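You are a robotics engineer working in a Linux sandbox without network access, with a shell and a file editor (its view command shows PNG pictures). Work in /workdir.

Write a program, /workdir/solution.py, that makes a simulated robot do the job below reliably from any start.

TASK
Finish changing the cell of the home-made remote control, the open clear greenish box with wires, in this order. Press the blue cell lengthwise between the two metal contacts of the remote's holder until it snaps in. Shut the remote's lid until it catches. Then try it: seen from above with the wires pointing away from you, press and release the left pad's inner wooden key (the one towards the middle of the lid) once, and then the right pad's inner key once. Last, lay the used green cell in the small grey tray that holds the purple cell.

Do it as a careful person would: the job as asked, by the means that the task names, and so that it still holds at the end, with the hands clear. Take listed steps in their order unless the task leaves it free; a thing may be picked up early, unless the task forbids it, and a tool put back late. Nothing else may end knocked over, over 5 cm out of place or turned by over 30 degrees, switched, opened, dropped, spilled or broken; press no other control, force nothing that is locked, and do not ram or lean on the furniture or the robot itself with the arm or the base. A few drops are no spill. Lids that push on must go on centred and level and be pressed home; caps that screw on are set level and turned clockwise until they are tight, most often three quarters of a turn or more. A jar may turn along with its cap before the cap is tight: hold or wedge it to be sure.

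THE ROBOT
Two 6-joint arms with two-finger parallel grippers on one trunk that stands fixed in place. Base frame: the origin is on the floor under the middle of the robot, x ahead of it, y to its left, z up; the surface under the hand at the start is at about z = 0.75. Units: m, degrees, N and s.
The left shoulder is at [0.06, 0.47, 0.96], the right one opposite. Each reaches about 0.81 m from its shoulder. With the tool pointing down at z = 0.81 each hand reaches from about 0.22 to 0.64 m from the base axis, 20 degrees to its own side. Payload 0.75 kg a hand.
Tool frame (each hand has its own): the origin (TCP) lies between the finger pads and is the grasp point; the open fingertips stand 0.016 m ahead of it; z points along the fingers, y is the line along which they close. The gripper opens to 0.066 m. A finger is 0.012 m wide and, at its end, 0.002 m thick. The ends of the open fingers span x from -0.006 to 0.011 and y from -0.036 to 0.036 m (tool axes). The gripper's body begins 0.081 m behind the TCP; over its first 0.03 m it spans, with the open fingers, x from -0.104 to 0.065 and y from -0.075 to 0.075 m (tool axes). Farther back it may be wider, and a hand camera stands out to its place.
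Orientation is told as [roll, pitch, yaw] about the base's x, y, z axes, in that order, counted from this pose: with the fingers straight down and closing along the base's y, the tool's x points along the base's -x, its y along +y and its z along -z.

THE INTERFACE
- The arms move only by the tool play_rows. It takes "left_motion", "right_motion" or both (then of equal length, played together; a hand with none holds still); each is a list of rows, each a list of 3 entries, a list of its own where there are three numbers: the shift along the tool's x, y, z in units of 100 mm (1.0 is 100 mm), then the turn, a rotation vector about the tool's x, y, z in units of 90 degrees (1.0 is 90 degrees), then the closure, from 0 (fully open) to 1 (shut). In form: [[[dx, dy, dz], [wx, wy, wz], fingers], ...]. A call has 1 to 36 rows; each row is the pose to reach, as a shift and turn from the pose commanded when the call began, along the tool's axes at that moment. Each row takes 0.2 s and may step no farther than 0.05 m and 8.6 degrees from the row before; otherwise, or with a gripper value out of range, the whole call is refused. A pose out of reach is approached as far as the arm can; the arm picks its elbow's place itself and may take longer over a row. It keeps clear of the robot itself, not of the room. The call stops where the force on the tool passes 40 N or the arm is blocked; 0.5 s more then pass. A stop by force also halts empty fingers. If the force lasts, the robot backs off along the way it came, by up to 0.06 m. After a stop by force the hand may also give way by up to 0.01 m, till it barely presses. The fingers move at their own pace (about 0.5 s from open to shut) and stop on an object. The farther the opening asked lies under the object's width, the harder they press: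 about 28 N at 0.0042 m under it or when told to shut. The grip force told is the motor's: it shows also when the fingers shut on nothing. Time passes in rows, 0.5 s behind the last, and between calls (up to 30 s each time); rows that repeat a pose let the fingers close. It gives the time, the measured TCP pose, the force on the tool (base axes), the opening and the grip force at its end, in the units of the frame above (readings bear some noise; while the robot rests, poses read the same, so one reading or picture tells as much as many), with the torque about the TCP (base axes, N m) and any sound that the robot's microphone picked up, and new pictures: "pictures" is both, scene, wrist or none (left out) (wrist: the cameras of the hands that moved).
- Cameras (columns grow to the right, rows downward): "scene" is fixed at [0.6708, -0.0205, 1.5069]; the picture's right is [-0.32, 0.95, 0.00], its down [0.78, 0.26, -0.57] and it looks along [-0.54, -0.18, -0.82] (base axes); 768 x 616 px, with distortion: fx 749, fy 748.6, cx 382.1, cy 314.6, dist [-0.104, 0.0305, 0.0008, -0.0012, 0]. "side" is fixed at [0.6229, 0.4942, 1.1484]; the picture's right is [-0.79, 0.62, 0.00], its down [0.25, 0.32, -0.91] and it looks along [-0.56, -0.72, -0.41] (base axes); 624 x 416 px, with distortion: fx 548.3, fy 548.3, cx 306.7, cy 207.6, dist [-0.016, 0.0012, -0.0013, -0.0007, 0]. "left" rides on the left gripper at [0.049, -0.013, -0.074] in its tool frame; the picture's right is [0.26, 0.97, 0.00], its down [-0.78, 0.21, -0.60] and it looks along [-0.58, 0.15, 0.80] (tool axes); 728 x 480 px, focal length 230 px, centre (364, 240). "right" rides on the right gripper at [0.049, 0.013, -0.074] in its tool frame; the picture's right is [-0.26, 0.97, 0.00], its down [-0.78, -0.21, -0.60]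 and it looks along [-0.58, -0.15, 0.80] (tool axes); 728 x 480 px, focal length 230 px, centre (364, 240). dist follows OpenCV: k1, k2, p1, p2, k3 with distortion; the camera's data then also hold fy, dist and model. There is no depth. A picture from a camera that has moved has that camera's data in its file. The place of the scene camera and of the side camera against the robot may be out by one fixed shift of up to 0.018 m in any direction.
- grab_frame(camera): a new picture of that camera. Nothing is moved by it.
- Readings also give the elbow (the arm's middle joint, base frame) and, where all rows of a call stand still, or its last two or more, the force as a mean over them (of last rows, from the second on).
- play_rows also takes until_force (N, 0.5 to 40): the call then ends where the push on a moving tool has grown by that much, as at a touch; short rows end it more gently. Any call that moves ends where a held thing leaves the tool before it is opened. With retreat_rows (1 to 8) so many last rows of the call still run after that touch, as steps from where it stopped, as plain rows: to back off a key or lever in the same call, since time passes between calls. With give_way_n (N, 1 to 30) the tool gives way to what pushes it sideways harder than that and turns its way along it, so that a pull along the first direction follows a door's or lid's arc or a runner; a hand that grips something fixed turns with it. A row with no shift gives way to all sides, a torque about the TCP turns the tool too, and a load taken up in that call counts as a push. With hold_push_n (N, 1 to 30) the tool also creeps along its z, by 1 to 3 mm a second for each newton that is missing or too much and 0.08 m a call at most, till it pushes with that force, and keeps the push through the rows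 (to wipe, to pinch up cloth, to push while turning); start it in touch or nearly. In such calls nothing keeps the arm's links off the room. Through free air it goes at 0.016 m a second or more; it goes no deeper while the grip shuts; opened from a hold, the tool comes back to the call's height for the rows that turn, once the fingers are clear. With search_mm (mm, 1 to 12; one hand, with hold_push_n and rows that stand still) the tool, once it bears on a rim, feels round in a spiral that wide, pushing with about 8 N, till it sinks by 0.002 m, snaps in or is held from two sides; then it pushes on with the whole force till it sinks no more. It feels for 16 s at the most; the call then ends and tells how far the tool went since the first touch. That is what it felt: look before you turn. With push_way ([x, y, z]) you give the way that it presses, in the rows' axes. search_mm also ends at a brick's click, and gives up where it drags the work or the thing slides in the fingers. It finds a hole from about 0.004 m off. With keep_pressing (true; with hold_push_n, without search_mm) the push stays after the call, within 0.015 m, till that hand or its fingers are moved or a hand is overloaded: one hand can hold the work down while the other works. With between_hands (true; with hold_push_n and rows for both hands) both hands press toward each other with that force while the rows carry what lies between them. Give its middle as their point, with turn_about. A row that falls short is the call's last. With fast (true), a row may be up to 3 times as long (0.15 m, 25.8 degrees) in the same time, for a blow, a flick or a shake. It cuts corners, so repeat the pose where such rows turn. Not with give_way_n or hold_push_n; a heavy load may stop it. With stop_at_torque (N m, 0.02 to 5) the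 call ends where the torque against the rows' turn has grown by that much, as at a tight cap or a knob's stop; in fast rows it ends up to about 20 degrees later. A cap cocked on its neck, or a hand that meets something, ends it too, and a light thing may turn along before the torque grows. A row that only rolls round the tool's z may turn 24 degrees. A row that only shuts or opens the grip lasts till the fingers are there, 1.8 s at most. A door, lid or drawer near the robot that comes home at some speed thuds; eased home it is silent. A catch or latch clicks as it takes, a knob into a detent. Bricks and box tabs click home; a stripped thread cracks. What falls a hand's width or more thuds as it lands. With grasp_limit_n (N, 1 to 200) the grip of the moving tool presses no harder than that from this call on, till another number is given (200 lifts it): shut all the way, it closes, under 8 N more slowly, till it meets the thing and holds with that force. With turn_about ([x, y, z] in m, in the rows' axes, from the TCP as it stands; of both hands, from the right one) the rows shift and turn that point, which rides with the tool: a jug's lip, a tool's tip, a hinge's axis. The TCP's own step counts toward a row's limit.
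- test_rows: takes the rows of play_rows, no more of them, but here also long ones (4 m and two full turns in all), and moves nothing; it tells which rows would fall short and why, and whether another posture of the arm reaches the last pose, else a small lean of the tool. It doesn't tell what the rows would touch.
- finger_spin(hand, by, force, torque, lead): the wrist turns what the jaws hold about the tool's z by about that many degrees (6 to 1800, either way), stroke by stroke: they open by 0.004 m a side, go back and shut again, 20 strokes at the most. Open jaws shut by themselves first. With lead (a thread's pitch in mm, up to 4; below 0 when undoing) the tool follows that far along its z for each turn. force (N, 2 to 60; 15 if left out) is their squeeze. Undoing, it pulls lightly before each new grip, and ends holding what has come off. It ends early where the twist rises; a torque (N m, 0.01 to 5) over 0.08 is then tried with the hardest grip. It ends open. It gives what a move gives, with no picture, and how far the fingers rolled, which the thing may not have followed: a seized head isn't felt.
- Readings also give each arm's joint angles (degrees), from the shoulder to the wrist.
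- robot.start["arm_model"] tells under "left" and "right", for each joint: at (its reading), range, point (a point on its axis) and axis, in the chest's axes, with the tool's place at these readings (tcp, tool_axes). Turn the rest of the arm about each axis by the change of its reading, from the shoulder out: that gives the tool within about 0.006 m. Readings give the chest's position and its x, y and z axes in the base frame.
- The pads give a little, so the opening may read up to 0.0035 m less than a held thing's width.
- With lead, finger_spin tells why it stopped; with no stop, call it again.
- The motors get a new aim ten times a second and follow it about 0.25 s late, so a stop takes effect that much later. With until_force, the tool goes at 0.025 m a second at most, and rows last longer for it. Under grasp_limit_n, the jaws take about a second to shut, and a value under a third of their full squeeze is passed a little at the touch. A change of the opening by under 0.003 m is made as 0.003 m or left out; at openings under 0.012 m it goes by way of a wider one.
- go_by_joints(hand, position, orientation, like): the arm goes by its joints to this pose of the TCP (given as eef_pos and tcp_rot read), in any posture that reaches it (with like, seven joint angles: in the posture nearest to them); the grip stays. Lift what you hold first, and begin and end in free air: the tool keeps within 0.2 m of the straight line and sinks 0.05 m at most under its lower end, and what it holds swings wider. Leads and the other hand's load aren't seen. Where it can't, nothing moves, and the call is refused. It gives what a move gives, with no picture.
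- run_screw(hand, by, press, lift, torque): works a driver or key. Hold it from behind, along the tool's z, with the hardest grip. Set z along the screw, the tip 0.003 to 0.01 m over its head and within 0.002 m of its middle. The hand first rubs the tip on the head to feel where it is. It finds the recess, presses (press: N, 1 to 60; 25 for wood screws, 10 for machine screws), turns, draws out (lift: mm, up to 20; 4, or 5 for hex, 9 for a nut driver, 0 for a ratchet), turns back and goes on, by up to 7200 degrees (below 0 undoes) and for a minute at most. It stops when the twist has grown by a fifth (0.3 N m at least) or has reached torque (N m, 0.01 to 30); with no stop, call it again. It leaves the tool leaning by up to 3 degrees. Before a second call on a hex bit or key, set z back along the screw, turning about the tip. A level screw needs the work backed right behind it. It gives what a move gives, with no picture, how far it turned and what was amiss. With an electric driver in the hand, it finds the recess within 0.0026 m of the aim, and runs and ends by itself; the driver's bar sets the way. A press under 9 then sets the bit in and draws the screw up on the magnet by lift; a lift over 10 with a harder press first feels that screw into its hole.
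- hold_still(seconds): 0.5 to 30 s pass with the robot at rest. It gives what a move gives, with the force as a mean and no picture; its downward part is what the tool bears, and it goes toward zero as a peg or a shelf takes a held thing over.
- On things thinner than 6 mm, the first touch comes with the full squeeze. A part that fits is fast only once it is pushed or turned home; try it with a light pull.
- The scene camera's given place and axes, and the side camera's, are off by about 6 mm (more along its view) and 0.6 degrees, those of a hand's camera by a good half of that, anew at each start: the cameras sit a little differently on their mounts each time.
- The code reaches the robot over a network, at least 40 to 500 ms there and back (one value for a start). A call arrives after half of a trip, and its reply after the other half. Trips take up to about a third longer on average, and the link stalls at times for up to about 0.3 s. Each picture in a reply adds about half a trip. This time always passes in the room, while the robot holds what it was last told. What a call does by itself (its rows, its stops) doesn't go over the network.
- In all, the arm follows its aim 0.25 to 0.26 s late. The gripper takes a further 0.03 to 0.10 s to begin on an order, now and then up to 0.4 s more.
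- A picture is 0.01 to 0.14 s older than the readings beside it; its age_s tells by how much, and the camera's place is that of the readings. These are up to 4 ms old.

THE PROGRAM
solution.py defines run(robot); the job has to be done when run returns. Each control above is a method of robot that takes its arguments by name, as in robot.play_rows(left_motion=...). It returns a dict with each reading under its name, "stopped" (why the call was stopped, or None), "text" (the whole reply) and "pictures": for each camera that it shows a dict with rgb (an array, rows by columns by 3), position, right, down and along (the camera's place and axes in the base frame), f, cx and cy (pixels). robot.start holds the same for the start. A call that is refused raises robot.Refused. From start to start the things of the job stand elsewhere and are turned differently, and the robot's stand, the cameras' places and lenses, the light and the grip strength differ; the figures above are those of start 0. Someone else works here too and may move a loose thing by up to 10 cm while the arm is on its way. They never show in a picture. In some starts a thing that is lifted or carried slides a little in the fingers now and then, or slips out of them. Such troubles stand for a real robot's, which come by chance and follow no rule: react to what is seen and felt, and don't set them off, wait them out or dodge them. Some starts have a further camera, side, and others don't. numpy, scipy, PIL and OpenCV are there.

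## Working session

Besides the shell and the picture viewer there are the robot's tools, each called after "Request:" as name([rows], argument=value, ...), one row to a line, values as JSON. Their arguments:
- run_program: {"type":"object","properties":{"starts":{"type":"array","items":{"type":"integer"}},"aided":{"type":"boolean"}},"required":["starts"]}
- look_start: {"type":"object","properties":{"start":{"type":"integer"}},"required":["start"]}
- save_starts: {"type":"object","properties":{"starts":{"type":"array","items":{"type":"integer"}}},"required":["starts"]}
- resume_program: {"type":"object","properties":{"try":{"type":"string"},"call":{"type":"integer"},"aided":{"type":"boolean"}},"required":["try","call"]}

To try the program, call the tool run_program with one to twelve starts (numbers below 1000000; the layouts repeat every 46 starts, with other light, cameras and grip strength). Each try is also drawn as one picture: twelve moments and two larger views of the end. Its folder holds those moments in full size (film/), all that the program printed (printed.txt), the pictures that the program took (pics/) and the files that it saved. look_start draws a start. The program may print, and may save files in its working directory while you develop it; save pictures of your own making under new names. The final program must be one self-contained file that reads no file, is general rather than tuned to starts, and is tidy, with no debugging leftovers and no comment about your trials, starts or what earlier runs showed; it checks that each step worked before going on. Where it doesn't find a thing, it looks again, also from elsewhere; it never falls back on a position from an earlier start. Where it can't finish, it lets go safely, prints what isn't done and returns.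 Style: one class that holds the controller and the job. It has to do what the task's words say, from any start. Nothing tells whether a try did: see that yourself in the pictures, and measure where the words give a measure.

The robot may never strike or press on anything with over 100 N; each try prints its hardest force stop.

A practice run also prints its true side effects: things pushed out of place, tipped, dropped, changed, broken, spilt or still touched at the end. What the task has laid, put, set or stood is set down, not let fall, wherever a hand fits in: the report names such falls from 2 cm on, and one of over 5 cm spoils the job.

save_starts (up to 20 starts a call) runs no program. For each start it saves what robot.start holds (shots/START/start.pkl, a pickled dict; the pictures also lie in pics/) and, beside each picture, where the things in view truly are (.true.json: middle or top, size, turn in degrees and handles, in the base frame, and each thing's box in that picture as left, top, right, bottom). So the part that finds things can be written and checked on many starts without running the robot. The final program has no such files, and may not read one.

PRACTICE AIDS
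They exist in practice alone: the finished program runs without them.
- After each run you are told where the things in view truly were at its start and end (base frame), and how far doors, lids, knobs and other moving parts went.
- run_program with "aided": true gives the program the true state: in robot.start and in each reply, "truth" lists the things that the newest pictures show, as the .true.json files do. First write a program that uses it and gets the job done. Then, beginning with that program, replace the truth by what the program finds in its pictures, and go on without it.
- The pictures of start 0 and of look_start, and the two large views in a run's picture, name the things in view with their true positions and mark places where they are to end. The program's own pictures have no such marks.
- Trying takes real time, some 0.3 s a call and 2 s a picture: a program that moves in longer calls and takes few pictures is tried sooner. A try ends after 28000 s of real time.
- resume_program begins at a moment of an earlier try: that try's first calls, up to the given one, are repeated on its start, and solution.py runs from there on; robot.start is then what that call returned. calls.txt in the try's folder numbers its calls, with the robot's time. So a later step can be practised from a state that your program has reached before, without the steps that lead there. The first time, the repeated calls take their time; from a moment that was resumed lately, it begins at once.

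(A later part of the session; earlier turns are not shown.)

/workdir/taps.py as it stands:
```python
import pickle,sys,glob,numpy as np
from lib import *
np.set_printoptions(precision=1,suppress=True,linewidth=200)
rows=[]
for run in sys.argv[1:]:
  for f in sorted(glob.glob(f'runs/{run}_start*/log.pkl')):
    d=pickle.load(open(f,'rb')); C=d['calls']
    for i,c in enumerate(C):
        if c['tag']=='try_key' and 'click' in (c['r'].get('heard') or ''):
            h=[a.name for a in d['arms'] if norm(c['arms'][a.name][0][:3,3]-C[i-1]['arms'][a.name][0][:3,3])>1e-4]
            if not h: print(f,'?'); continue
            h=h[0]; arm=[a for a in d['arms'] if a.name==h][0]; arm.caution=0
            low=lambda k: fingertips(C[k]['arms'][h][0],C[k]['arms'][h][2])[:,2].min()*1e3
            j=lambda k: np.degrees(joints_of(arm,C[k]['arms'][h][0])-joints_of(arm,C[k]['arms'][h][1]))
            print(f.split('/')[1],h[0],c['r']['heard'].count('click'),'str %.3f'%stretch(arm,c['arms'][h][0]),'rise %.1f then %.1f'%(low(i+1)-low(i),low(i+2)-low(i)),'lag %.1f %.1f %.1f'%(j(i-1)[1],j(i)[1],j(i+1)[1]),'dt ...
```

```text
truly, at the end (base frame, m): remote control middle [0.457, -0.067, 0.76], turned 106.0 degrees; remote control lid middle [0.459, -0.067, 0.772], turned to 2.3 degrees (shut 0.0, open 125.0); left pad inner key middle [0.458, -0.086, 0.777], slid to -0.0 (shut 0.0, open 0.002); right pad inner key middle [0.445, -0.047, 0.777], slid to -0.0 (shut 0.0, open 0.002); lithium cell middle [0.302, 0.051, 0.757], turned -80.0 degrees; cell tray top [0.39, 0.1, 0.753], turned -90.0 degrees; spare motor middle [0.435, -0.41, 0.758], turned -30.0 degrees; craft stick offcut middle [0.425, 0.5, 0.751], turned -18.0 degrees; craft stick offcut middle [0.425, 0.302, 0.751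], turned 10.0 degrees; spare motor middle [0.44, -0.51, 0.758], turned -110.0 degrees; solder coil middle [0.49, -0.44, 0.754], turned -90.0 degrees; cardboard plate middle [0.5, 0.39, 0.751], turned -86.0 degrees; craft stick middle [0.49, 0.266, 0.751], turned -82.0 degrees; cardboard plate middle [0.5, 0.57, 0.751], turned -97.0 degrees; craft stick middle [0.504, 0.239, 0.751], turned -87.0 degrees; brass tip cleaner middle [0.575, -0.415, 0.761], turned -90.0 degrees
truly, parts that move: remote control lid turns from 0 (shut) to 125 (open) degrees: 121.1 at the start, 2.3 to 125 on the way, 2.3 at the end; left pad inner key slides from 0 (shut) to 2 (open) mm: -0 at the start, -0 to -0 on the way, -0 at the end; right pad inner key slides from 0 (shut) to 2 (open) mm: -0 at the start, -0 to -0 on the way, -0 at the end; right pad outer key slides from 0 (shut) to 2 (open) mm: -0 at the start, -0 to -0 on the way, -0 at the end; right pad forward key slides from 0 (shut) to 2 (open) mm: -0 at the start, -0 to -0 on the way, -0 at the end; far small motor flag turns from 0 (shut) to 360 (open) degrees: -0 at the start, -0 to 0.1 on the way, 0.1 at the end; near gear motor flag turns from 0 (shut) to 360 (open) degrees: 0 at the start, 0 to 0 on the way, 0 at the end; far gear motor flag turns from 0 (shut) to 360 (open) degrees: -0 at the start, -0 to -0 on the way, -0 at the end
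Setback: the lid did not catch.
Setback: the lid did not catch.
Setback: the lid did not catch.
Setback: the lid did not catch.
Setback: the lid did not catch.
Setback: the lid did not catch.
Setback: the lid did not catch.
Setback: the lid did not catch.
Setback: the lid did not catch.
Not done: shut the lid; press the left pad's inner key; press the right pad's inner key; lay the green cell in the tray.

start 202: the program ran to its end; ended at 260 s after 176 calls; force stops 0; side effects: none; picture: runs/080_start202/film.png
truly, at the start (base frame, m): remote control middle [0.436, -0.162, 0.76], turned -178.0 degrees; remote control lid middle [0.435, -0.101, 0.792], turned to 120.2 degrees (shut 0.0, open 125.0); left pad inner key middle [0.453, -0.093, 0.795], slid to -0.0 (shut 0.0, open 0.002); right pad inner key middle [0.412, -0.093, 0.797], slid to -0.0 (shut 0.0, open 0.002); lithium cell middle [0.293, 0.085, 0.757], turned 83.0 degrees; cell tray top [0.39, 0.1, 0.753], turned -90.0 degrees; lithium cell middle [0.414, 0.1, 0.761], turned -89.0 degrees; cell tray middle [0.39, 0.1, 0.757], turned -90.0 degrees; right pad forward key middle [0.399, -0.087, 0.809], slid to -0.0 (shut 0.0, open 0.002); far small motor middle [0.427, -0.255, 0.758], turned 0.0 degrees; far small motor flag middle [0.427, -0.25, 0.758], turned to -0.0 degrees (shut 0.0, open 360.0); far gear motor flag middle [0.41, -0.242, 0.755], turned to -0.0 degrees (shut 0.0, open 360.0); far gear motor middle [0.408, -0.264, 0.755], turned -8.0 degrees; right pad outer key middle [0.387, -0.094, 0.796], slid to -0.0 (shut 0.0, open 0.002); left pad forward key middle [0.466, -0.085, 0.808], slid to -0.0 (shut 0.0, open 0.002); right pad reverse key middle [0.4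, -0.1, 0.785], slid to -0.0 (shut 0.0, open 0.002)
truly, at the end (base frame, m): remote control middle [0.432, -0.171, 0.76], turned -174.0 degrees; remote control lid middle [0.433, -0.169, 0.77], turned to -0.0 degrees (shut 0.0, open 125.0); left pad inner key middle [0.451, -0.174, 0.775], slid to -0.0 (shut 0.0, open 0.002); right pad inner key middle [0.411, -0.18, 0.775], slid to -0.0 (shut 0.0, open 0.002); lithium cell middle [0.392, 0.095, 0.761], turned 90.0 degrees; cell tray top [0.39, 0.1, 0.753], turned -90.0 degrees; spare motor middle [0.435, -0.41, 0.758], turned -30.0 degrees; craft stick offcut middle [0.425, 0.5, 0.751], turned -18.0 degrees; green and black wire middle [0.389, -0.312, 0.753]; blue and red wire middle [0.388, -0.311, 0.753]; spare motor middle [0.44, -0.51, 0.758], turned -110.0 degrees; craft stick offcut middle [0.425, 0.302, 0.751], turned 10.0 degrees; solder coil middle [0.49, -0.44, 0.754], turned -90.0 degrees; cardboard plate middle [0.5, 0.39, 0.751], turned -86.0 degrees; far gear motor middle [0.408, -0.264, 0.755], turned -8.0 degrees; far small motor middle [0.427, -0.255, 0.758], turned 0.0 degrees
truly, parts that move: remote control lid turns from 0 (shut) to 125 (open) degrees: 120.2 at the start, -0 to 122.4 on the way, -0 at the end; left pad inner key slides from 0 (shut) to 2 (open) mm: -0 at the start, -0 to 1.5 on the way, -0 at the end; right pad inner key slides from 0 (shut) to 2 (open) mm: -0 at the start, -0 to 1.5 on the way, -0 at the end; right pad forward key slides from 0 (shut) to 2 (open) mm: -0 at the start, -0 to -0 on the way, -0 at the end; far small motor flag turns from 0 (shut) to 360 (open) degrees: -0 at the start, -0 to 49363.7 on the way, 49363.7 at the end; far gear motor flag turns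 from 0 (shut) to 360 (open) degrees: -0 at the start, -0 to -0 on the way, -0 at the end; right pad outer key slides from 0 (shut) to 2 (open) mm: -0 at the start, -0 to -0 on the way, -0 at the end; left pad forward key slides from 0 (shut) to 2 (open) mm: -0 at the start, -0 to -0 on the way, -0 at the end
The job is done.

start 203: the program ran to its end; ended at 269 s after 162 calls; force stops 0; side effects: none; picture: runs/080_start203/film.png
truly, at the start (base frame, m): remote control middle [0.425, -0.061, 0.76], turned 95.0 degrees; remote control lid middle [0.486, -0.057, 0.792], turned to 120.2 degrees (shut 0.0, open 125.0); left pad inner key middle [0.495, -0.074, 0.795], slid to -0.0 (shut 0.0, open 0.002); right pad inner key middle [0.492, -0.033, 0.797], slid to -0.0 (shut 0.0, open 0.002); lithium cell middle [0.331, 0.044, 0.757], turned -104.0 degrees; cell tray top [0.39, 0.15, 0.753], turned -90.0 degrees; lithium cell middle [0.414, 0.15, 0.761], turned -89.0 degrees; cell tray middle [0.39, 0.15, 0.757], turned -90.0 degrees; lithium cell middle [0.35, -0.12, 0.757], turned -90.0 degrees; far small motor middle [0.332, -0.057, 0.758], turned -86.0 degrees; far small motor flag middle [0.337, -0.057, 0.758], turned to -0.0 degrees (shut 0.0, open 360.0); far gear motor middle [0.322, -0.039, 0.755], turned -95.0 degrees; far gear motor flag middle [0.344, -0.04, 0.755], turned to -0.0 degrees (shut 0.0, open 360.0); green and black wire middle [0.313, -0.037, 0.754]; blue and red wire middle [0.311, -0.037, 0.753]; left pad forward key middle [0.503, -0.086, 0.808], slid to -0.0 (shut 0.0, open 0.002)
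truly, at the end (base frame, m): remote control middle [0.416, -0.068, 0.76], turned 92.0 degrees; remote control lid middle [0.417, -0.068, 0.77], turned to -0.0 degrees (shut 0.0, open 125.0); left pad inner key middle [0.411, -0.086, 0.775], slid to -0.0 (shut 0.0, open 0.002); right pad inner key middle [0.408, -0.046, 0.775], slid to -0.0 (shut 0.0, open 0.002); lithium cell middle [0.389, 0.148, 0.761], turned -90.0 degrees; cell tray top [0.39, 0.15, 0.753], turned -90.0 degrees; wire snippet middle [0.415, -0.419, 0.751], turned -20.0 degrees; craft stick offcut middle [0.425, 0.352, 0.751], turned 10.0 degrees; spare motor middle [0.44, -0.46, 0.758], turned -110.0 degrees; spare motor middle [0.435, -0.36, 0.758], turned -30.0 degrees; craft stick offcut middle [0.425, 0.55, 0.751], turned -18.0 degrees; wire snippet middle [0.46, -0.329, 0.751], turned -70.0 degrees; cardboard plate middle [0.5, 0.44, 0.751], turned -86.0 degrees; solder coil middle [0.49, -0.39, 0.754], turned -90.0 degrees; craft stick middle [0.49, 0.316, 0.751], turned -82.0 degrees; craft stick middle [0.504, 0.289, 0.751], turned -87.0 degrees
truly, parts that move: remote control lid turns from 0 (shut) to 125 (open) degrees: 120.2 at the start, -0 to 122.5 on the way, -0 at the end; left pad inner key slides from 0 (shut) to 2 (open) mm: -0 at the start, -0 to 1.5 on the way, -0 at the end; right pad inner key slides from 0 (shut) to 2 (open) mm: -0 at the start, -0 to 1.5 on the way, -0 at the end; far small motor flag turns from 0 (shut) to 360 (open) degrees: -0 at the start, -0 to 27042.8 on the way, 27042.8 at the end; far gear motor flag turns from 0 (shut) to 360 (open) degrees: -0 at the start, -0 to -0 on the way, -0 at the end; left pad forward key slides from 0 (shut) to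 2 (open) mm: -0 at the start, -0 to -0 on the way, -0 at the end; near gear motor flag turns from 0 (shut) to 360 (open) degrees: 0 at the start, 0 to 0 on the way, 0 at the end; left pad outer key slides from 0 (shut) to 2 (open) mm: -0 at the start, -0 to -0 on the way, -0 at the end
The job is done.

start 208: the program ran to its end; ended at 276 s after 162 calls; force stops 0; side effects: none; picture: runs/080_start208/film.png
truly, at the start (base frame, m): remote control middle [0.404, -0.068, 0.76], turned -155.0 degrees; remote control lid middle [0.379, -0.013, 0.792], turned to 120.2 degrees (shut 0.0, open 125.0); left pad inner key middle [0.391, 0.002, 0.795], slid to -0.0 (shut 0.0, open 0.002); right pad inner key middle [0.354, -0.015, 0.797], slid to -0.0 (shut 0.0, open 0.002); lithium cell middle [0.293, 0.006, 0.757], turned 28.0 degrees; cell tray top [0.39, 0.1, 0.753], turned -90.0 degrees; left pad forward key middle [0.401, 0.014, 0.808], slid to -0.0 (shut 0.0, open 0.002); right pad forward key middle [0.34, -0.014, 0.809], slid to -0.0 (shut 0.0, open 0.002); left pad outer key middle [0.416, 0.014, 0.797], slid to -0.0 (shut 0.0, open 0.002); right pad outer key middle [0.332, -0.025, 0.796], slid to -0.0 (shut 0.0, open 0.002); lithium cell middle [0.35, -0.17, 0.757], turned -90.0 degrees; left pad reverse key middle [0.407, 0.002, 0.785], slid to -0.0 (shut 0.0, open 0.002); right pad reverse key middle [0.347, -0.026, 0.785], slid to -0.0 (shut 0.0, open 0.002); far gear motor middle [0.418, -0.173, 0.755], turned 15.0 degrees; blue and red wire middle [0.418, -0.22, 0.753]; green and black wire middle [0.42, -0.22, 0.753]
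truly, at the end (base frame, m): remote control middle [0.403, -0.078, 0.76], turned -152.0 degrees; remote control lid middle [0.403, -0.076, 0.77], turned to -0.0 degrees (shut 0.0, open 125.0); left pad inner key middle [0.422, -0.074, 0.775], slid to -0.0 (shut 0.0, open 0.002); right pad inner key middle [0.387, -0.094, 0.775], slid to -0.0 (shut 0.0, open 0.002); lithium cell middle [0.388, 0.1, 0.761], turned 90.0 degrees; cell tray top [0.39, 0.1, 0.753], turned -90.0 degrees; spare motor middle [0.435, -0.41, 0.758], turned -30.0 degrees; craft stick offcut middle [0.425, 0.5, 0.751], turned -18.0 degrees; spare motor middle [0.44, -0.51, 0.758], turned -110.0 degrees; craft stick offcut middle [0.425, 0.302, 0.751], turned 10.0 degrees; solder coil middle [0.49, -0.44, 0.754], turned -90.0 degrees; cardboard plate middle [0.5, 0.39, 0.751], turned -86.0 degrees; blue and red wire middle [0.419, -0.225, 0.753]; green and black wire middle [0.421, -0.225, 0.753]; craft stick middle [0.49, 0.266, 0.751], turned -82.0 degrees; cardboard plate middle [0.5, 0.57, 0.751], turned -97.0 degrees
truly, parts that move: remote control lid turns from 0 (shut) to 125 (open) degrees: 120.2 at the start, -0 to 123 on the way, -0 at the end; left pad inner key slides from 0 (shut) to 2 (open) mm: -0 at the start, -0 to 1.5 on the way, -0 at the end; right pad inner key slides from 0 (shut) to 2 (open) mm: -0 at the start, -0 to 1.5 on the way, -0 at the end; left pad forward key slides from 0 (shut) to 2 (open) mm: -0 at the start, -0 to -0 on the way, -0 at the end; right pad forward key slides from 0 (shut) to 2 (open) mm: -0 at the start, -0 to -0 on the way, -0 at the end; left pad outer key slides from 0 (shut) to 2 (open) mm: -0 at the start, -0 to -0 on the way, -0 at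 the end; right pad outer key slides from 0 (shut) to 2 (open) mm: -0 at the start, -0 to -0 on the way, -0 at the end; left pad reverse key slides from 0 (shut) to 2 (open) mm: -0 at the start, -0 to -0 on the way, -0 at the end
The job is done.

start 210: the program ran to its end; ended at 463 s after 292 calls; force stops 0; side effects: none; picture: runs/080_start210/film.png
truly, at the start (base frame, m): remote control middle [0.43, -0.091, 0.76], turned -75.0 degrees; remote control lid middle [0.371, -0.106, 0.792], turned to 120.2 degrees (shut 0.0, open 125.0); left pad inner key middle [0.359, -0.091, 0.795], slid to -0.0 (shut 0.0, open 0.002); right pad inner key middle [0.368, -0.131, 0.797], slid to -0.0 (shut 0.0, open 0.002); lithium cell middle [0.303, 0.047, 0.757], turned 63.0 degrees; cell tray top [0.39, 0.1, 0.753], turned -90.0 degrees; right pad forward key middle [0.365, -0.145, 0.809], slid to -0.0 (shut 0.0, open 0.002); right pad outer key middle [0.375, -0.154, 0.796], slid to -0.0 (shut 0.0, open 0.002); right pad reverse key middle [0.378, -0.14, 0.785], slid to -0.0 (shut 0.0, open 0.002); left pad forward key middle [0.348, -0.08, 0.808], slid to -0.0 (shut 0.0, open 0.002); lithium cell middle [0.35, -0.17, 0.757], turned -90.0 degrees; left pad outer key middle [0.351, -0.064, 0.797], slid to -0.0 (shut 0.0, open 0.002); left pad reverse key middle [0.361, -0.076, 0.785], slid to -0.0 (shut 0.0, open 0.002); near gear motor flag middle [0.48, -0.18, 0.755], turned to 0.0 degrees (shut 0.0, open 360.0); near small motor flag middle [0.484, -0.15, 0.758], turned to -0.0 degrees (shut 0.0, open 360.0); near small motor middle [0.489, -0.149, 0.758], turned 107.0 degrees
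truly, at the end (base frame, m): remote control middle [0.443, -0.093, 0.76], turned -72.0 degrees; remote control lid middle [0.441, -0.093, 0.77], turned to -0.0 degrees (shut 0.0, open 125.0); left pad inner key middle [0.442, -0.074, 0.775], slid to -0.0 (shut 0.0, open 0.002); right pad inner key middle [0.456, -0.112, 0.775], slid to -0.0 (shut 0.0, open 0.002); lithium cell middle [0.394, 0.1, 0.761], turned 84.0 degrees; cell tray top [0.393, 0.098, 0.753], turned -90.0 degrees; spare motor middle [0.435, -0.41, 0.758], turned -30.0 degrees; wire snippet middle [0.415, -0.469, 0.751], turned -20.0 degrees; spare motor middle [0.44, -0.51, 0.758], turned -110.0 degrees; wire snippet middle [0.46, -0.38, 0.751], turned -70.0 degrees; craft stick offcut middle [0.425, 0.302, 0.751], turned 10.0 degrees; solder coil middle [0.49, -0.44, 0.754], turned -90.0 degrees; cardboard plate middle [0.5, 0.39, 0.751], turned -86.0 degrees; craft stick middle [0.49, 0.266, 0.751], turned -82.0 degrees; cardboard plate middle [0.5, 0.57, 0.751], turned -97.0 degrees; brass tip cleaner middle [0.575, -0.415, 0.761], turned -90.0 degrees
truly, parts that move: remote control lid turns from 0 (shut) to 125 (open) degrees: 120.2 at the start, -0 to 125 on the way, -0 at the end; left pad inner key slides from 0 (shut) to 2 (open) mm: -0 at the start, -0 to 1.5 on the way, -0 at the end; right pad inner key slides from 0 (shut) to 2 (open) mm: -0 at the start, -0 to 1.5 on the way, -0 at the end; right pad forward key slides from 0 (shut) to 2 (open) mm: -0 at the start, -0 to -0 on the way, -0 at the end; right pad outer key slides from 0 (shut) to 2 (open) mm: -0 at the start, -0 to -0 on the way, -0 at the end; right pad reverse key slides from 0 (shut) to 2 (open) mm: -0 at the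 start, -0 to -0 on the way, -0 at the end; left pad forward key slides from 0 (shut) to 2 (open) mm: -0 at the start, -0 to -0 on the way, -0 at the end; left pad outer key slides from 0 (shut) to 2 (open) mm: -0 at the start, -0 to -0 on the way, -0 at the end
Setback: the green cell is not where it was.
Setback: the green cell is not where it was.
Setback: the hand did not settle at the green cell.
Setback: the hand did not settle at the tray.
The job is done.

start 211: the program ran to its end; ended at 476 s after 332 calls; force stops 1, the hardest at 40 N; side effects: none; picture: runs/080_start211/film.png
truly, at the start (base frame, m): remote control middle [0.519, 0.062, 0.76], turned -80.0 degrees; remote control lid middle [0.459, 0.052, 0.792], turned to 120.2 degrees (shut 0.0, open 125.0); left pad inner key middle [0.448, 0.068, 0.795], slid to -0.0 (shut 0.0, open 0.002); right pad inner key middle [0.454, 0.028, 0.797], slid to -0.0 (shut 0.0, open 0.002); lithium cell middle [0.304, 0.046, 0.757], turned 173.0 degrees; cell tray top [0.39, 0.1, 0.753], turned -90.0 degrees; right pad forward key middle [0.45, 0.015, 0.809], slid to -0.0 (shut 0.0, open 0.002); lithium cell middle [0.35, -0.17, 0.757], turned -90.0 degrees; right pad outer key middle [0.459, 0.004, 0.796], slid to -0.0 (shut 0.0, open 0.002); right pad reverse key middle [0.463, 0.018, 0.785], slid to -0.0 (shut 0.0, open 0.002); craft stick offcut middle [0.425, 0.302, 0.751], turned 10.0 degrees; left pad forward key middle [0.439, 0.08, 0.808], slid to -0.0 (shut 0.0, open 0.002); left pad outer key middle [0.442, 0.096, 0.797], slid to -0.0 (shut 0.0, open 0.002); craft stick middle [0.49, 0.266, 0.751], turned -82.0 degrees; craft stick middle [0.504, 0.239, 0.751],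 turned -87.0 degrees; craft stick middle [0.497, 0.212, 0.751], turned -80.0 degrees
truly, at the end (base frame, m): remote control middle [0.512, 0.116, 0.76], turned -91.0 degrees; remote control lid middle [0.51, 0.117, 0.77], turned to -0.0 degrees (shut 0.0, open 125.0); left pad inner key middle [0.517, 0.134, 0.775], slid to -0.0 (shut 0.0, open 0.002); right pad inner key middle [0.518, 0.094, 0.775], slid to -0.0 (shut 0.0, open 0.002); lithium cell middle [0.388, 0.096, 0.761], turned 90.0 degrees; cell tray top [0.39, 0.1, 0.753], turned -90.0 degrees; spare motor middle [0.435, -0.41, 0.758], turned -30.0 degrees; craft stick offcut middle [0.425, 0.5, 0.751], turned -18.0 degrees; spare motor middle [0.44, -0.51, 0.758], turned -110.0 degrees; craft stick offcut middle [0.425, 0.302, 0.751], turned 10.0 degrees; solder coil middle [0.49, -0.44, 0.754], turned -90.0 degrees; cardboard plate middle [0.5, 0.39, 0.751], turned -86.0 degrees; craft stick middle [0.49, 0.266, 0.751], turned -82.0 degrees; cardboard plate middle [0.5, 0.57, 0.751], turned -97.0 degrees; craft stick middle [0.504, 0.239, 0.751], turned -87.0 degrees; brass tip cleaner middle [0.575, -0.415, 0.761], turned -90.0 degrees
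truly, parts that move: remote control lid turns from 0 (shut) to 125 (open) degrees: 120.2 at the start, -0 to 125 on the way, -0 at the end; left pad inner key slides from 0 (shut) to 2 (open) mm: -0 at the start, -0 to 1.5 on the way, -0 at the end; right pad inner key slides from 0 (shut) to 2 (open) mm: -0 at the start, -0 to 1.5 on the way, -0 at the end; right pad forward key slides from 0 (shut) to 2 (open) mm: -0 at the start, -0 to -0 on the way, -0 at the end; right pad outer key slides from 0 (shut) to 2 (open) mm: -0 at the start, -0 to -0 on the way, -0 at the end; right pad reverse key slides from 0 (shut) to 2 (open) mm: -0 at the start, -0 to -0 on the way, -0 at the end; left pad forward key slides from 0 (shut) to 2 (open) mm: -0 at the start, -0 to -0 on the way, -0 at the end; left pad outer key slides from 0 (shut) to 2 (open) mm: -0 at the start, -0 to -0 on the way, -0 at the end
Setback: the blue cell did not snap in.
The job is done.

start 212: the program ran to its end; ended at 266 s after 188 calls; force stops 0; side effects: none; picture: runs/080_start212/film.png
truly, at the start (base frame, m): remote control middle [0.599, 0.108, 0.76], turned -125.0 degrees; remote control lid middle [0.549, 0.144, 0.792], turned to 120.2 degrees (shut 0.0, open 125.0); left pad inner key middle [0.553, 0.163, 0.795], slid to -0.0 (shut 0.0, open 0.002); right pad inner key middle [0.529, 0.13, 0.797], slid to -0.0 (shut 0.0, open 0.002); lithium cell middle [0.343, 0.08, 0.757], turned -52.0 degrees; cell tray top [0.44, 0.15, 0.753], turned -90.0 degrees; cell tray middle [0.44, 0.15, 0.757], turned -90.0 degrees; right pad forward key middle [0.516, 0.123, 0.809], slid to -0.0 (shut 0.0, open 0.002); lithium cell middle [0.464, 0.15, 0.761],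 turned -89.0 degrees; right pad outer key middle [0.515, 0.109, 0.796], slid to -0.0 (shut 0.0, open 0.002); left pad forward key middle [0.555, 0.178, 0.808], slid to -0.0 (shut 0.0, open 0.002); right pad reverse key middle [0.528, 0.116, 0.785], slid to -0.0 (shut 0.0, open 0.002); left pad outer key middle [0.568, 0.186, 0.797], slid to -0.0 (shut 0.0, open 0.002); left pad reverse key middle [0.566, 0.17, 0.785], slid to -0.0 (shut 0.0, open 0.002); craft stick middle [0.54, 0.235, 0.751], turned -87.0 degrees; craft stick offcut middle [0.475, 0.352, 0.751], turned 10.0 degrees
truly, at the end (base frame, m): remote control middle [0.591, 0.104, 0.76], turned -124.0 degrees; remote control lid middle [0.591, 0.106, 0.77], turned to -0.0 degrees (shut 0.0, open 125.0); left pad inner key middle [0.606, 0.117, 0.775], slid to -0.0 (shut 0.0, open 0.002); right pad inner key middle [0.585, 0.082, 0.775], slid to -0.0 (shut 0.0, open 0.002); lithium cell middle [0.439, 0.151, 0.761], turned -90.0 degrees; cell tray top [0.44, 0.15, 0.753], turned -90.0 degrees; craft stick offcut middle [0.475, 0.352, 0.751], turned 10.0 degrees; spare motor middle [0.49, -0.46, 0.758], turned -110.0 degrees; spare motor middle [0.485, -0.36, 0.758], turned -30.0 degrees; craft stick offcut middle [0.475, 0.55, 0.751], turned -18.0 degrees; cardboard plate middle [0.55, 0.44, 0.751], turned -86.0 degrees; solder coil middle [0.54, -0.39, 0.754], turned -90.0 degrees; craft stick middle [0.54, 0.316, 0.751], turned -82.0 degrees; craft stick middle [0.554, 0.289, 0.751], turned -87.0 degrees; pliers middle [0.504, -0.632, 0.756], turned -78.0 degrees; craft stick middle [0.547, 0.262, 0.751], turned -80.0 degrees
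truly, parts that move: remote control lid turns from 0 (shut) to 125 (open) degrees: 120.2 at the start, -0 to 122.8 on the way, -0 at the end; left pad inner key slides from 0 (shut) to 2 (open) mm: -0 at the start, -0 to 1.5 on the way, -0 at the end; right pad inner key slides from 0 (shut) to 2 (open) mm: -0 at the start, -0 to 1.5 on the way, -0 at the end; right pad forward key slides from 0 (shut) to 2 (open) mm: -0 at the start, -0 to -0 on the way, -0 at the end; right pad outer key slides from 0 (shut) to 2 (open) mm: -0 at the start, -0 to -0 on the way, -0 at the end; left pad forward key slides from 0 (shut) to 2 (open) mm: -0 at the start, -0 to -0 on the way, -0 at the end; right pad reverse key slides from 0 (shut) to 2 (open) mm: -0 at the start, -0 to -0 on the way, -0 at the end; left pad outer key slides from 0 (shut) to 2 (open) mm: -0 at the start, -0 to -0 on the way, -0 at the end
The job is done.

start 213: the program ran to its end; ended at 269 s after 236 calls; force stops 0; side effects: none; picture: runs/080_start213/film.png
truly, at the start (base frame, m): remote control middle [0.57, 0.032, 0.76], turned -38.0 degrees; remote control lid middle [0.532, -0.016, 0.792], turned to 120.2 degrees (shut 0.0, open 125.0); left pad inner key middle [0.513, -0.011, 0.795], slid to -0.0 (shut 0.0, open 0.002); right pad inner key middle [0.545, -0.037, 0.797], slid to -0.0 (shut 0.0, open 0.002); lithium cell middle [0.303, 0.083, 0.757], turned 120.0 degrees; cell tray top [0.39, 0.1, 0.753], turned -90.0 degrees; lithium cell middle [0.35, -0.17, 0.757], turned -90.0 degrees; lithium cell middle [0.414, 0.1, 0.761], turned -89.0 degrees; cell tray middle [0.39, 0.1, 0.757], turned -90.0 degrees; left pad outer key middle [0.491, 0.005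, 0.797], slid to -0.0 (shut 0.0, open 0.002); left pad forward key middle [0.498, -0.009, 0.808], slid to -0.0 (shut 0.0, open 0.002); right pad forward key middle [0.551, -0.05, 0.809], slid to -0.0 (shut 0.0, open 0.002); craft stick middle [0.49, 0.185, 0.751], turned -87.0 degrees; left pad reverse key middle [0.506, 0.002, 0.785], slid to -0.0 (shut 0.0, open 0.002); right pad outer key middle [0.565, -0.052, 0.796], slid to -0.0 (shut 0.0, open 0.002); craft stick middle [0.497, 0.212, 0.751], turned -80.0 degrees
truly, at the end (base frame, m): remote control middle [0.548, 0.079, 0.76], turned -51.0 degrees; remote control lid middle [0.546, 0.079, 0.77], turned to -0.0 degrees (shut 0.0, open 125.0); left pad inner key middle [0.54, 0.097, 0.775], slid to -0.0 (shut 0.0, open 0.002); right pad inner key middle [0.567, 0.066, 0.775], slid to -0.0 (shut 0.0, open 0.002); lithium cell middle [0.39, 0.098, 0.761], turned -90.0 degrees; cell tray top [0.39, 0.1, 0.753], turned -90.0 degrees; spare motor middle [0.435, -0.41, 0.758], turned -30.0 degrees; wire snippet middle [0.415, -0.469, 0.751], turned -20.0 degrees; craft stick offcut middle [0.425, 0.5, 0.751], turned -18.0 degrees; spare motor middle [0.44, -0.51, 0.758], turned -110.0 degrees; craft stick offcut middle [0.425, 0.302, 0.751], turned 10.0 degrees; solder coil middle [0.49, -0.44, 0.754], turned -90.0 degrees; cardboard plate middle [0.5, 0.39, 0.751], turned -86.0 degrees; craft stick middle [0.49, 0.266, 0.751], turned -82.0 degrees; cardboard plate middle [0.5, 0.57, 0.751], turned -97.0 degrees; brass tip cleaner middle [0.575, -0.415, 0.761], turned -90.0 degrees
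truly, parts that move: remote control lid turns from 0 (shut) to 125 (open) degrees: 120.2 at the start, -0 to 125 on the way, -0 at the end; left pad inner key slides from 0 (shut) to 2 (open) mm: -0 at the start, -0 to 1.5 on the way, -0 at the end; right pad inner key slides from 0 (shut) to 2 (open) mm: -0 at the start, -0 to 1.5 on the way, -0 at the end; left pad outer key slides from 0 (shut) to 2 (open) mm: -0 at the start, -0 to -0 on the way, -0 at the end; left pad forward key slides from 0 (shut) to 2 (open) mm: -0 at the start, -0 to -0 on the way, -0 at the end; right pad forward key slides from 0 (shut) to 2 (open) mm: -0 at the start, -0 to -0 on the way, -0 at the end; left pad reverse key slides from 0 (shut) to 2 (open) mm: -0 at the start, -0 to -0 on the way, -0 at the end; right pad outer key slides from 0 (shut) to 2 (open) mm: -0 at the start, -0 to -0 on the way, -0 at the end
The job is done.

start 214: the program ran to its end; ended at 231 s after 170 calls; force stops 0; side effects: none; picture: runs/080_start214/film.png
truly, at the start (base frame, m): remote control middle [0.432, -0.137, 0.761], turned 68.0 degrees; remote control lid middle [0.49, -0.161, 0.791], turned to 121.6 degrees (shut 0.0, open 125.0); left pad inner key middle [0.491, -0.18, 0.793], slid to -0.0 (shut 0.0, open 0.002); right pad inner key middle [0.507, -0.143, 0.795], slid to -0.0 (shut 0.0, open 0.002); lithium cell middle [0.306, -0.049, 0.757], turned 20.0 degrees; cell tray top [0.39, 0.05, 0.753], turned -90.0 degrees; left pad forward key middle [0.493, -0.196, 0.805], slid to -0.0 (shut 0.0, open 0.002); left pad outer key middle [0.481, -0.206, 0.795], slid to -0.0 (shut 0.0, open 0.002); left pad reverse key middle [0.479, -0.191, 0.783],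 slid to -0.0 (shut 0.0, open 0.002); lithium cell middle [0.35, -0.22, 0.757], turned -90.0 degrees; right pad forward key middle [0.518, -0.134, 0.806], slid to -0.0 (shut 0.0, open 0.002); right pad reverse key middle [0.504, -0.129, 0.783], slid to -0.0 (shut 0.0, open 0.002); right pad outer key middle [0.515, -0.12, 0.794], slid to -0.0 (shut 0.0, open 0.002); wire snippet middle [0.46, -0.43, 0.751], turned -70.0 degrees; spare motor middle [0.435, -0.46, 0.758], turned -30.0 degrees; far small motor flag middle [0.354, -0.093, 0.758], turned to 0.0 degrees (shut 0.0, open 360.0)
truly, at the end (base frame, m): remote control middle [0.431, -0.143, 0.76], turned 61.0 degrees; remote control lid middle [0.431, -0.144, 0.77], turned to -0.0 degrees (shut 0.0, open 125.0); left pad inner key middle [0.417, -0.156, 0.775], slid to -0.0 (shut 0.0, open 0.002); right pad inner key middle [0.435, -0.12, 0.775], slid to -0.0 (shut 0.0, open 0.002); lithium cell middle [0.39, 0.05, 0.761], turned -91.0 degrees; cell tray top [0.39, 0.049, 0.753], turned -90.0 degrees; craft stick offcut middle [0.425, 0.45, 0.751], turned -18.0 degrees; spare motor middle [0.435, -0.46, 0.758], turned -30.0 degrees; wire snippet middle [0.46, -0.43, 0.751], turned -70.0 degrees; spare motor middle [0.44, -0.56, 0.758], turned -110.0 degrees; solder coil middle [0.49, -0.49, 0.754], turned -90.0 degrees; craft stick offcut middle [0.425, 0.252, 0.751], turned 10.0 degrees; cardboard plate middle [0.5, 0.34, 0.751], turned -86.0 degrees; cardboard plate middle [0.5, 0.52, 0.751], turned -97.0 degrees; left pad outer key middle [0.402, -0.18, 0.775], slid to -0.0 (shut 0.0, open 0.002); left pad reverse key middle [0.421, -0.175, 0.775], slid to -0.0 (shut 0.0, open 0.002)
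truly, parts that move: remote control lid turns from 0 (shut) to 125 (open) degrees: 121.6 at the start, -0 to 125 on the way, -0 at the end; left pad inner key slides from 0 (shut) to 2 (open) mm: -0 at the start, -0 to 1.5 on the way, -0 at the end; right pad inner key slides from 0 (shut) to 2 (open) mm: -0 at the start, -0 to 1.5 on the way, -0 at the end; left pad forward key slides from 0 (shut) to 2 (open) mm: -0 at the start, -0 to -0 on the way, -0 at the end; left pad outer key slides from 0 (shut) to 2 (open) mm: -0 at the start, -0 to -0 on the way, -0 at the end; left pad reverse key slides from 0 (shut) to 2 (open) mm: -0 at the start, -0 to -0 on the way, -0 at the end; right pad forward key slides from 0 (shut) to 2 (open) mm: -0 at the start, -0 to -0 on the way, -0 at the end; right pad reverse key slides from 0 (shut) to 2 (open) mm: -0 at the start, -0 to -0 on the way, -0 at the end
The job is done.
```

```bash
cd /workdir; grep -h TAP runs/080_start*/log.txt | awk '{print $2,$3}' | sort | uniq -c; python taps.py 080 | awk '{print $7}' | sort -n | tr '\n' ' '; echo; sed -n '/^inspect tray/,$p' runs/080_start210/log.txt | cut -c1-175 | head -130
```

```text
     22 [2, 0]
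44.5 44.7 45.3 46.3 47.0 49.4 49.5 49.9 50.8 51.1 53.1 53.3 54.3 55.3 55.7 56.6 58.9 59.8 62.0 62.1 62.6 64.8 
inspect tray t=168/134
 survey tray t=168/134
     move right 174.9 21 err [-1.3 -1.2  6. ] str 0.566 lean 0
   50 scene tray [0.75, 0.71] 5.5s at[401.3  97.3 774.6]
     move left 182.1 15 err [ 1.8 -0.9  2.9] str 0.842 lean 0
   51 left tray [0.03, 0.88] 5.3s d[-11.6  11.4 -21.4] tip[ -6.2  16.5 104.2]
inspect green t=182/150
 survey green t=182/150
     move left 190.1 15 err [-2.4  0.1  5.7] str 0.566 lean 0
   52 scene green [0.91] 0.0s at[302.2  39.9 757. ] vs true[-0.8 -7.1 -0. ]
   53 left green [0.48, 1.0] 0.1s d[ 2.4 14.4 -0.8] tip[ 4.2 -6.4 99. ]
pick green t=195/157
   plan left total 0.0 here 0.0 side 1.0 off 0 pitch 0 roll 0
     move left 197.6 1 err [-0.4 -1.9 -3.1] str 0.792 lean 5
   54 left green [0.98] 0.0s d[ 0.2 -0.3 -0.6] tip[ 0.6  0.2 93.3]
     move left 200.2 6 err [ 0.  -3.2  1.5] str 0.795 lean 2
   55 left green [0.0, 0.38] 0.1s NOT FOUND
SETBACK 200.2 RuntimeError('the green cell is not where it was')
recover t=200/160
inspect tray t=203/161
   56 left tray [0.83, 0.72] 0.5s d[-0.4 -0.3 -0.6] tip[-16.3   1.9 103.8]
inspect green t=205/163
 survey green t=205/163
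     move left 209.4 15 err [-3.7 -2.   5.9] str 0.566 lean 0
   57 scene green [0.85] 0.1s at[197.   33.3 755.8] vs true[-4.  -6.7 -1.2]
   58 left green [0.02, 0.23] 0.1s NOT FOUND
SETBACK 213.5 RuntimeError('the green cell is not where it was')
recover t=214/167
inspect tray t=214/167
     move left 218.6 17 err [2.4 2.  0.6] str 0.816 lean 0
   59 left tray [0.83, 0.72] 0.2s d[-0.   0.1 -0.1] tip[-19.7   4.2 102.7]
inspect green t=219/169
 survey green t=219/169
     move left 223.2 15 err [-1.1 -0.4  4.1] str 0.566 lean 0
   60 side green [] 0.0s NOT FOUND
   61 left green [] 0.0s NOT FOUND
     move left 229.4 8 err [-0.1  0.5  4.8] str 0.566 lean 0
     move right 232.6 11 err [-3.6  0.6  0.8] str 0.824 lean 0
   62 right green [] 0.0s NOT FOUND
     move right 235.6 8 err [-2.1 -0.   4.8] str 0.566 lean 0
     move left 239.0 12 err [ 0.2  2.9 -1.1] str 0.948 lean 4
   63 left green [0.54] 0.0s NOT FOUND
     move left 242.2 9 err [-2.2  0.2  5.1] str 0.566 lean 0
     move right 245.5 12 err [-1.7  0.5 -3.3] str 0.948 lean 4
   64 right green [] 0.0s NOT FOUND
     move right 248.7 9 err [ 0.1 -1.4  4.2] str 0.566 lean 0
   65 left green [0.98] 0.0s at[193.1  47.5 755.6] vs true[-7.9  7.5 -1.4] tip[-199.7 -204.5  187.4]
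   66 left green [0.36] 0.1s d[ 6.2 -1.5  7.3] tip[21.5  3.1 90.3]
pick green t=261/186
   plan left total 4.1 here 2.6 side -1.0 off 8 pitch -23 roll -10
   67 left green [0.3, 0.44] 0.1s d[ 0.6  4.7 -3. ] tip[ 4.4 20.5 99.2]
  !! 271.9 None {'left hand out of reach, approached as far as the arm can': "row 5 (row 5: the arm would meet the robot's body; short by 0.009 m and 1.0 degrees)"}
     move left 272.8 7 err [ 2.  -9.2 28.9] str 0.701 lean 26
   68 left green [0.32, 0.82] 0.0s d[10.5 -4.5  2.2] tip[12.4 14.1 72.9]
   69 left green [0.75] 0.0s d[0.4 1.3 1.3] tip[ 6.5 15.8 94.4]
  !! 278.1 None {'left hand out of reach, approached as far as the arm can': "row 6 (row 6: the arm would meet the robot's body; short by 0.004 m and 0.0 degrees)"}
     move left 278.9 7 err [ 0.6 -4.6 19.6] str 0.695 lean 26
   70 left green [0.84] 0.0s d[-0.7 -1.7  0.1] tip[ 5.5  8.7 65.5]
  !! 280.1 None {'left hand out of reach, approached as far as the arm can': "row 1 (row 1: the arm would meet the robot's body; short by 0.005 m and 1.0 degrees)"}
     move left 281.0 7 err [-0.7 -6.7 48.5] str 0.697 lean 25
   71 left green [0.87] 0.0s d[-0.1  0.1 -0. ] tip[ 4.9  8.7 65.4]
   72 left green [0.73, 0.73] 0.0s d[ 0.8  1.8 -1.7] tip[ 7.2 16.2 95.7]
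  !! 286.3 None {'left hand out of reach, approached as far as the arm can': "row 6 (row 6: the arm would meet the robot's body; short by 0.006 m and 1.0 degrees)"}
     move left 287.2 7 err [-0.2 -4.7 21.3] str 0.696 lean 26
   73 left green [0.87] 0.0s d[-1.  -1.8  1.7] tip[ 5.4  8.7 65.5]
  !! 288.4 None {'left hand out of reach, approached as far as the arm can': "row 1 (row 1: the arm would meet the robot's body; short by 0.004 m and 0.0 degrees)"}
     move left 289.2 7 err [-0.8 -6.8 48.9] str 0.698 lean 26
   74 left green [0.87] 0.0s d[ 0.1  0.1 -0.4] tip[ 5.5  8.6 65.8]
   75 left green [0.82] 0.0s d[0.5 0.9 0.2] tip[ 7.8 15.2 94.2]
  !! 294.5 None {'left hand out of reach, approached as far as the arm can': "row 6 (row 6: the arm would meet the robot's body; short by 0.006 m and 1.0 degrees)"}
     move left 295.4 7 err [-1.2 -3.8 20.8] str 0.697 lean 26
   76 left green [0.82] 0.0s d[-0.1 -0.6  0.4] tip[ 7.  10.  66.5]
  !! 296.6 None {'left hand out of reach, approached as far as the arm can': "row 1 (row 1: the arm would meet the robot's body; short by 0.006 m and 0.0 degrees)"}
     move left 297.5 7 err [-3.  -7.8 49.5] str 0.697 lean 26
   77 left green [0.84] 0.0s d[-0.1 -0.1 -0.2] tip[ 7.   9.7 66.5]
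SETBACK 297.5 RuntimeError('the hand did not settle at the green cell')
recover t=298/201
inspect tray t=299/202
     move left 304.2 18 err [-1.   0.2 -3.8] str 0.816 lean 0
   78 left tray [0.83, 0.72] 0.3s d[ 0.  -0.2  0.1] tip[-18.3  -0.   98.3]
inspect green t=304/204
   79 left green [0.49, 0.49] 0.0s d[ -6.    0.1 -10.3] tip[ 10.2  -2.5 102.2]
pick green t=309/207
   plan right total 3.9 here 2.1 side -1.0 off -8 pitch 27 roll 0
     move left 313.2 11 err [-0.3  0.   3.6] str 0.566 lean 0
   80 right green [0.01, 0.86] 0.0s d[  4.8 -17.3   5.4] tip[ -5.1 -14.4  88.7]
   81 right green [0.86] 0.0s d[-1.   1.3 -0.4] tip[-10.4   0.8  48.1]
   82 right green [0.58, 0.59] 0.0s d[-1.   1.3 -0.8] tip[-8.3  1.7 16.4]
   83 right green [0.42, 0.4] 0.0s d[-1.3  1.  -1.1] tip[-11.9   0.9  -4. ]
     move right 329.5 4 err [ 0.6 -2.9 -8.4] str 0.893 lean 26
     held 84 [1.0] 0.0126 [-12.6   0.    1.7] 25.0 taken [-12.4  -0.    1.9] 26.1
lower right tray t=330/215
     move right 330.9 1 err [ 0.1 -1.7 -5.4] str 0.894 lean 26
   87 right tray [0.5, 0.55] 0.3s d[-0.1 -4.2 -5.2] tip[ 9.9 -0.1 39.4] cell[-2.1  0.4 43.3] [3.1 0. ] true[-13.   0.  44.]
   88 right tray [0.6, 0.54] 0.4s d[-0.2 -9.2  0.6] tip[ 3.6 -1.1 20.8] cell[-8.6 -1.1 24.4] [-0.  -1.1] true[-9. -1. 26.]
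     held 89 [0.62, 0.62] 0.0126 [-12.7   0.1   3. ] 26.9 taken [-12.4  -0.    1.9] 26.1
   89 right tray [0.51, 0.22] 3.3s d[ 8.4 12.6 -9.6] tip[ 23.5 -11.2  18.1] cell[ 10.8 -11.2  20.9] [ 1.1 -1.9] true[ 0.  0. 13.]
     move right 347.4 4 err [-2.2 -0.7 -5.2] str 0.900 lean 28
   90 right tray [0.34, 0.76] 4.0s d[-10.9 -14.7  10. ] tip[-0.4 11.4 25.8] cell[-12.4  10.8  30. ] [-2.9  1.2] true[-12.2   9.8  33. ]
   91 right tray [0.61, 0.56] 0.3s d[-1.1  0.8 -0.4] tip[13.3 -0.2 35.5] cell[ 1.2 -0.3 39.4] [ 0.7 -0.4] true[ 2. -1. 41.]
     move right 357.4 2 err [1.  2.4 2.3] str 0.906 lean 30
   92 right tray [0.53, 0.49] 0.3s d[-0.4  1.   0.5] tip[10.9  1.5 23.7] cell[-1.3  1.3 27.7] [-0.2  0.7] true[-1.  1. 30.]
     held 93 [0.62, 0.62] 0.0126 [-12.7   0.1   3.3] 26.3 taken [-12.4  -0.    1.9] 26.1
   93 right tray [0.5, 0.42] 4.0s d[ 8.8 11.  -8.9] tip[ 22.6 -10.8  17.1] cell[  9.9 -10.3  20.3] [3.4 1.1] true[ 0.  0. 14.]
   94 right tray [0.39, 0.37] 0.3s d[ 0.3 -1.6 -8.2] tip[13.8 -1.2 42. ] cell[ 1.8 -1.5 46.1] [-0.7  0.9] true[-9.1  7.8 32. ]
     move right 368.3 3 err [0.6 1.1 2.8] str 0.946 lean 29
   95 right tray [0.21, 0.61] 3.5s d[-1.8 -9.4 18. ] tip[2.  3.  6.3] cell[-10.    2.7   9.8] [-1.9 -1.2] true[-1. 28. 11.]
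   96 right tray [0.47, 0.4] 0.3s d[-1.4  0.1 -0.3] tip[11.9 -0.4 36.1] cell[-0.2 -0.4 39.7] [ 1.  -1.6] true[ 0. 27. 11.]
SETBACK 375.0 RuntimeError('the hand did not settle at the tray')
recover t=375/255
 set_down right t=375/255
  let_go right 0.023 t=386/261
inspect tray t=392/262
     move right 399.5 27 err [-1.6  0.2  7.4] str 0.566 lean 0
     move left 403.7 14 err [-0.1  0.7 -3. ] str 0.833 lean 0
   99 left tray [0.67, 0.38] 0.7s d[ 1.8 11.9  4.1] tip[-7.7 -3.  98.7]
inspect green t=404/267
     move left 408.8 16 err [-1.6  0.5 -2.9] str 0.773 lean 0
   100 left green [0.44, 0.43] 0.1s d[-1.8 12.7 -1.6] vs true[-215.7  -51.9   -5.6] tip[12.7 11.9 96.6]
pick green t=409/271
   plan right total 3.8 here 2.0 side -1.0 off -8 pitch 27 roll 5
     move left 413.2 11 err [-0.5 -2.3  2.4] str 0.566 lean 0
   101 right green [0.0, 0.84] 0.0s d[  7.  -16.5   3.2] vs true[-208.7  -68.4   -2.5] tip[ -2.5 -21.6  91.8]
   102 right green [0.84] 0.0s d[-1.1  1.  -0. ] vs true[-209.8  -67.4   -2.5] tip[-10.3  -3.3  46.4]
   103 right green [0.67, 0.65] 0.0s d[-1.3  1.4 -0.7] vs true[-211.   -66.    -3.2] tip[-9.6 -0.9 17.4]
   104 right green [0.43, 0.44] 0.1s d[-0.6  0.5  0.1] vs true[-211.6  -65.5   -3.1] tip[-8.8  1.3 -3.4]
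     held 105 [0.99] 0.0126 [-9.6  0.   1.2] 26.2 taken [-9.4 -0.   0.8] 25.9
lower right tray t=430/279
     move right 435.5 6 err [-0.4 -0.8 -3.6] str 0.939 lean 27
   108 right tray [0.27, 0.59] 3.6s d[  0.  -12.2  -2.2] tip[-5.4  0.3 35.6] cell[-14.9   0.9  38.3] [ 2.1 -5. ] true[ 0. 27. 11.]
```

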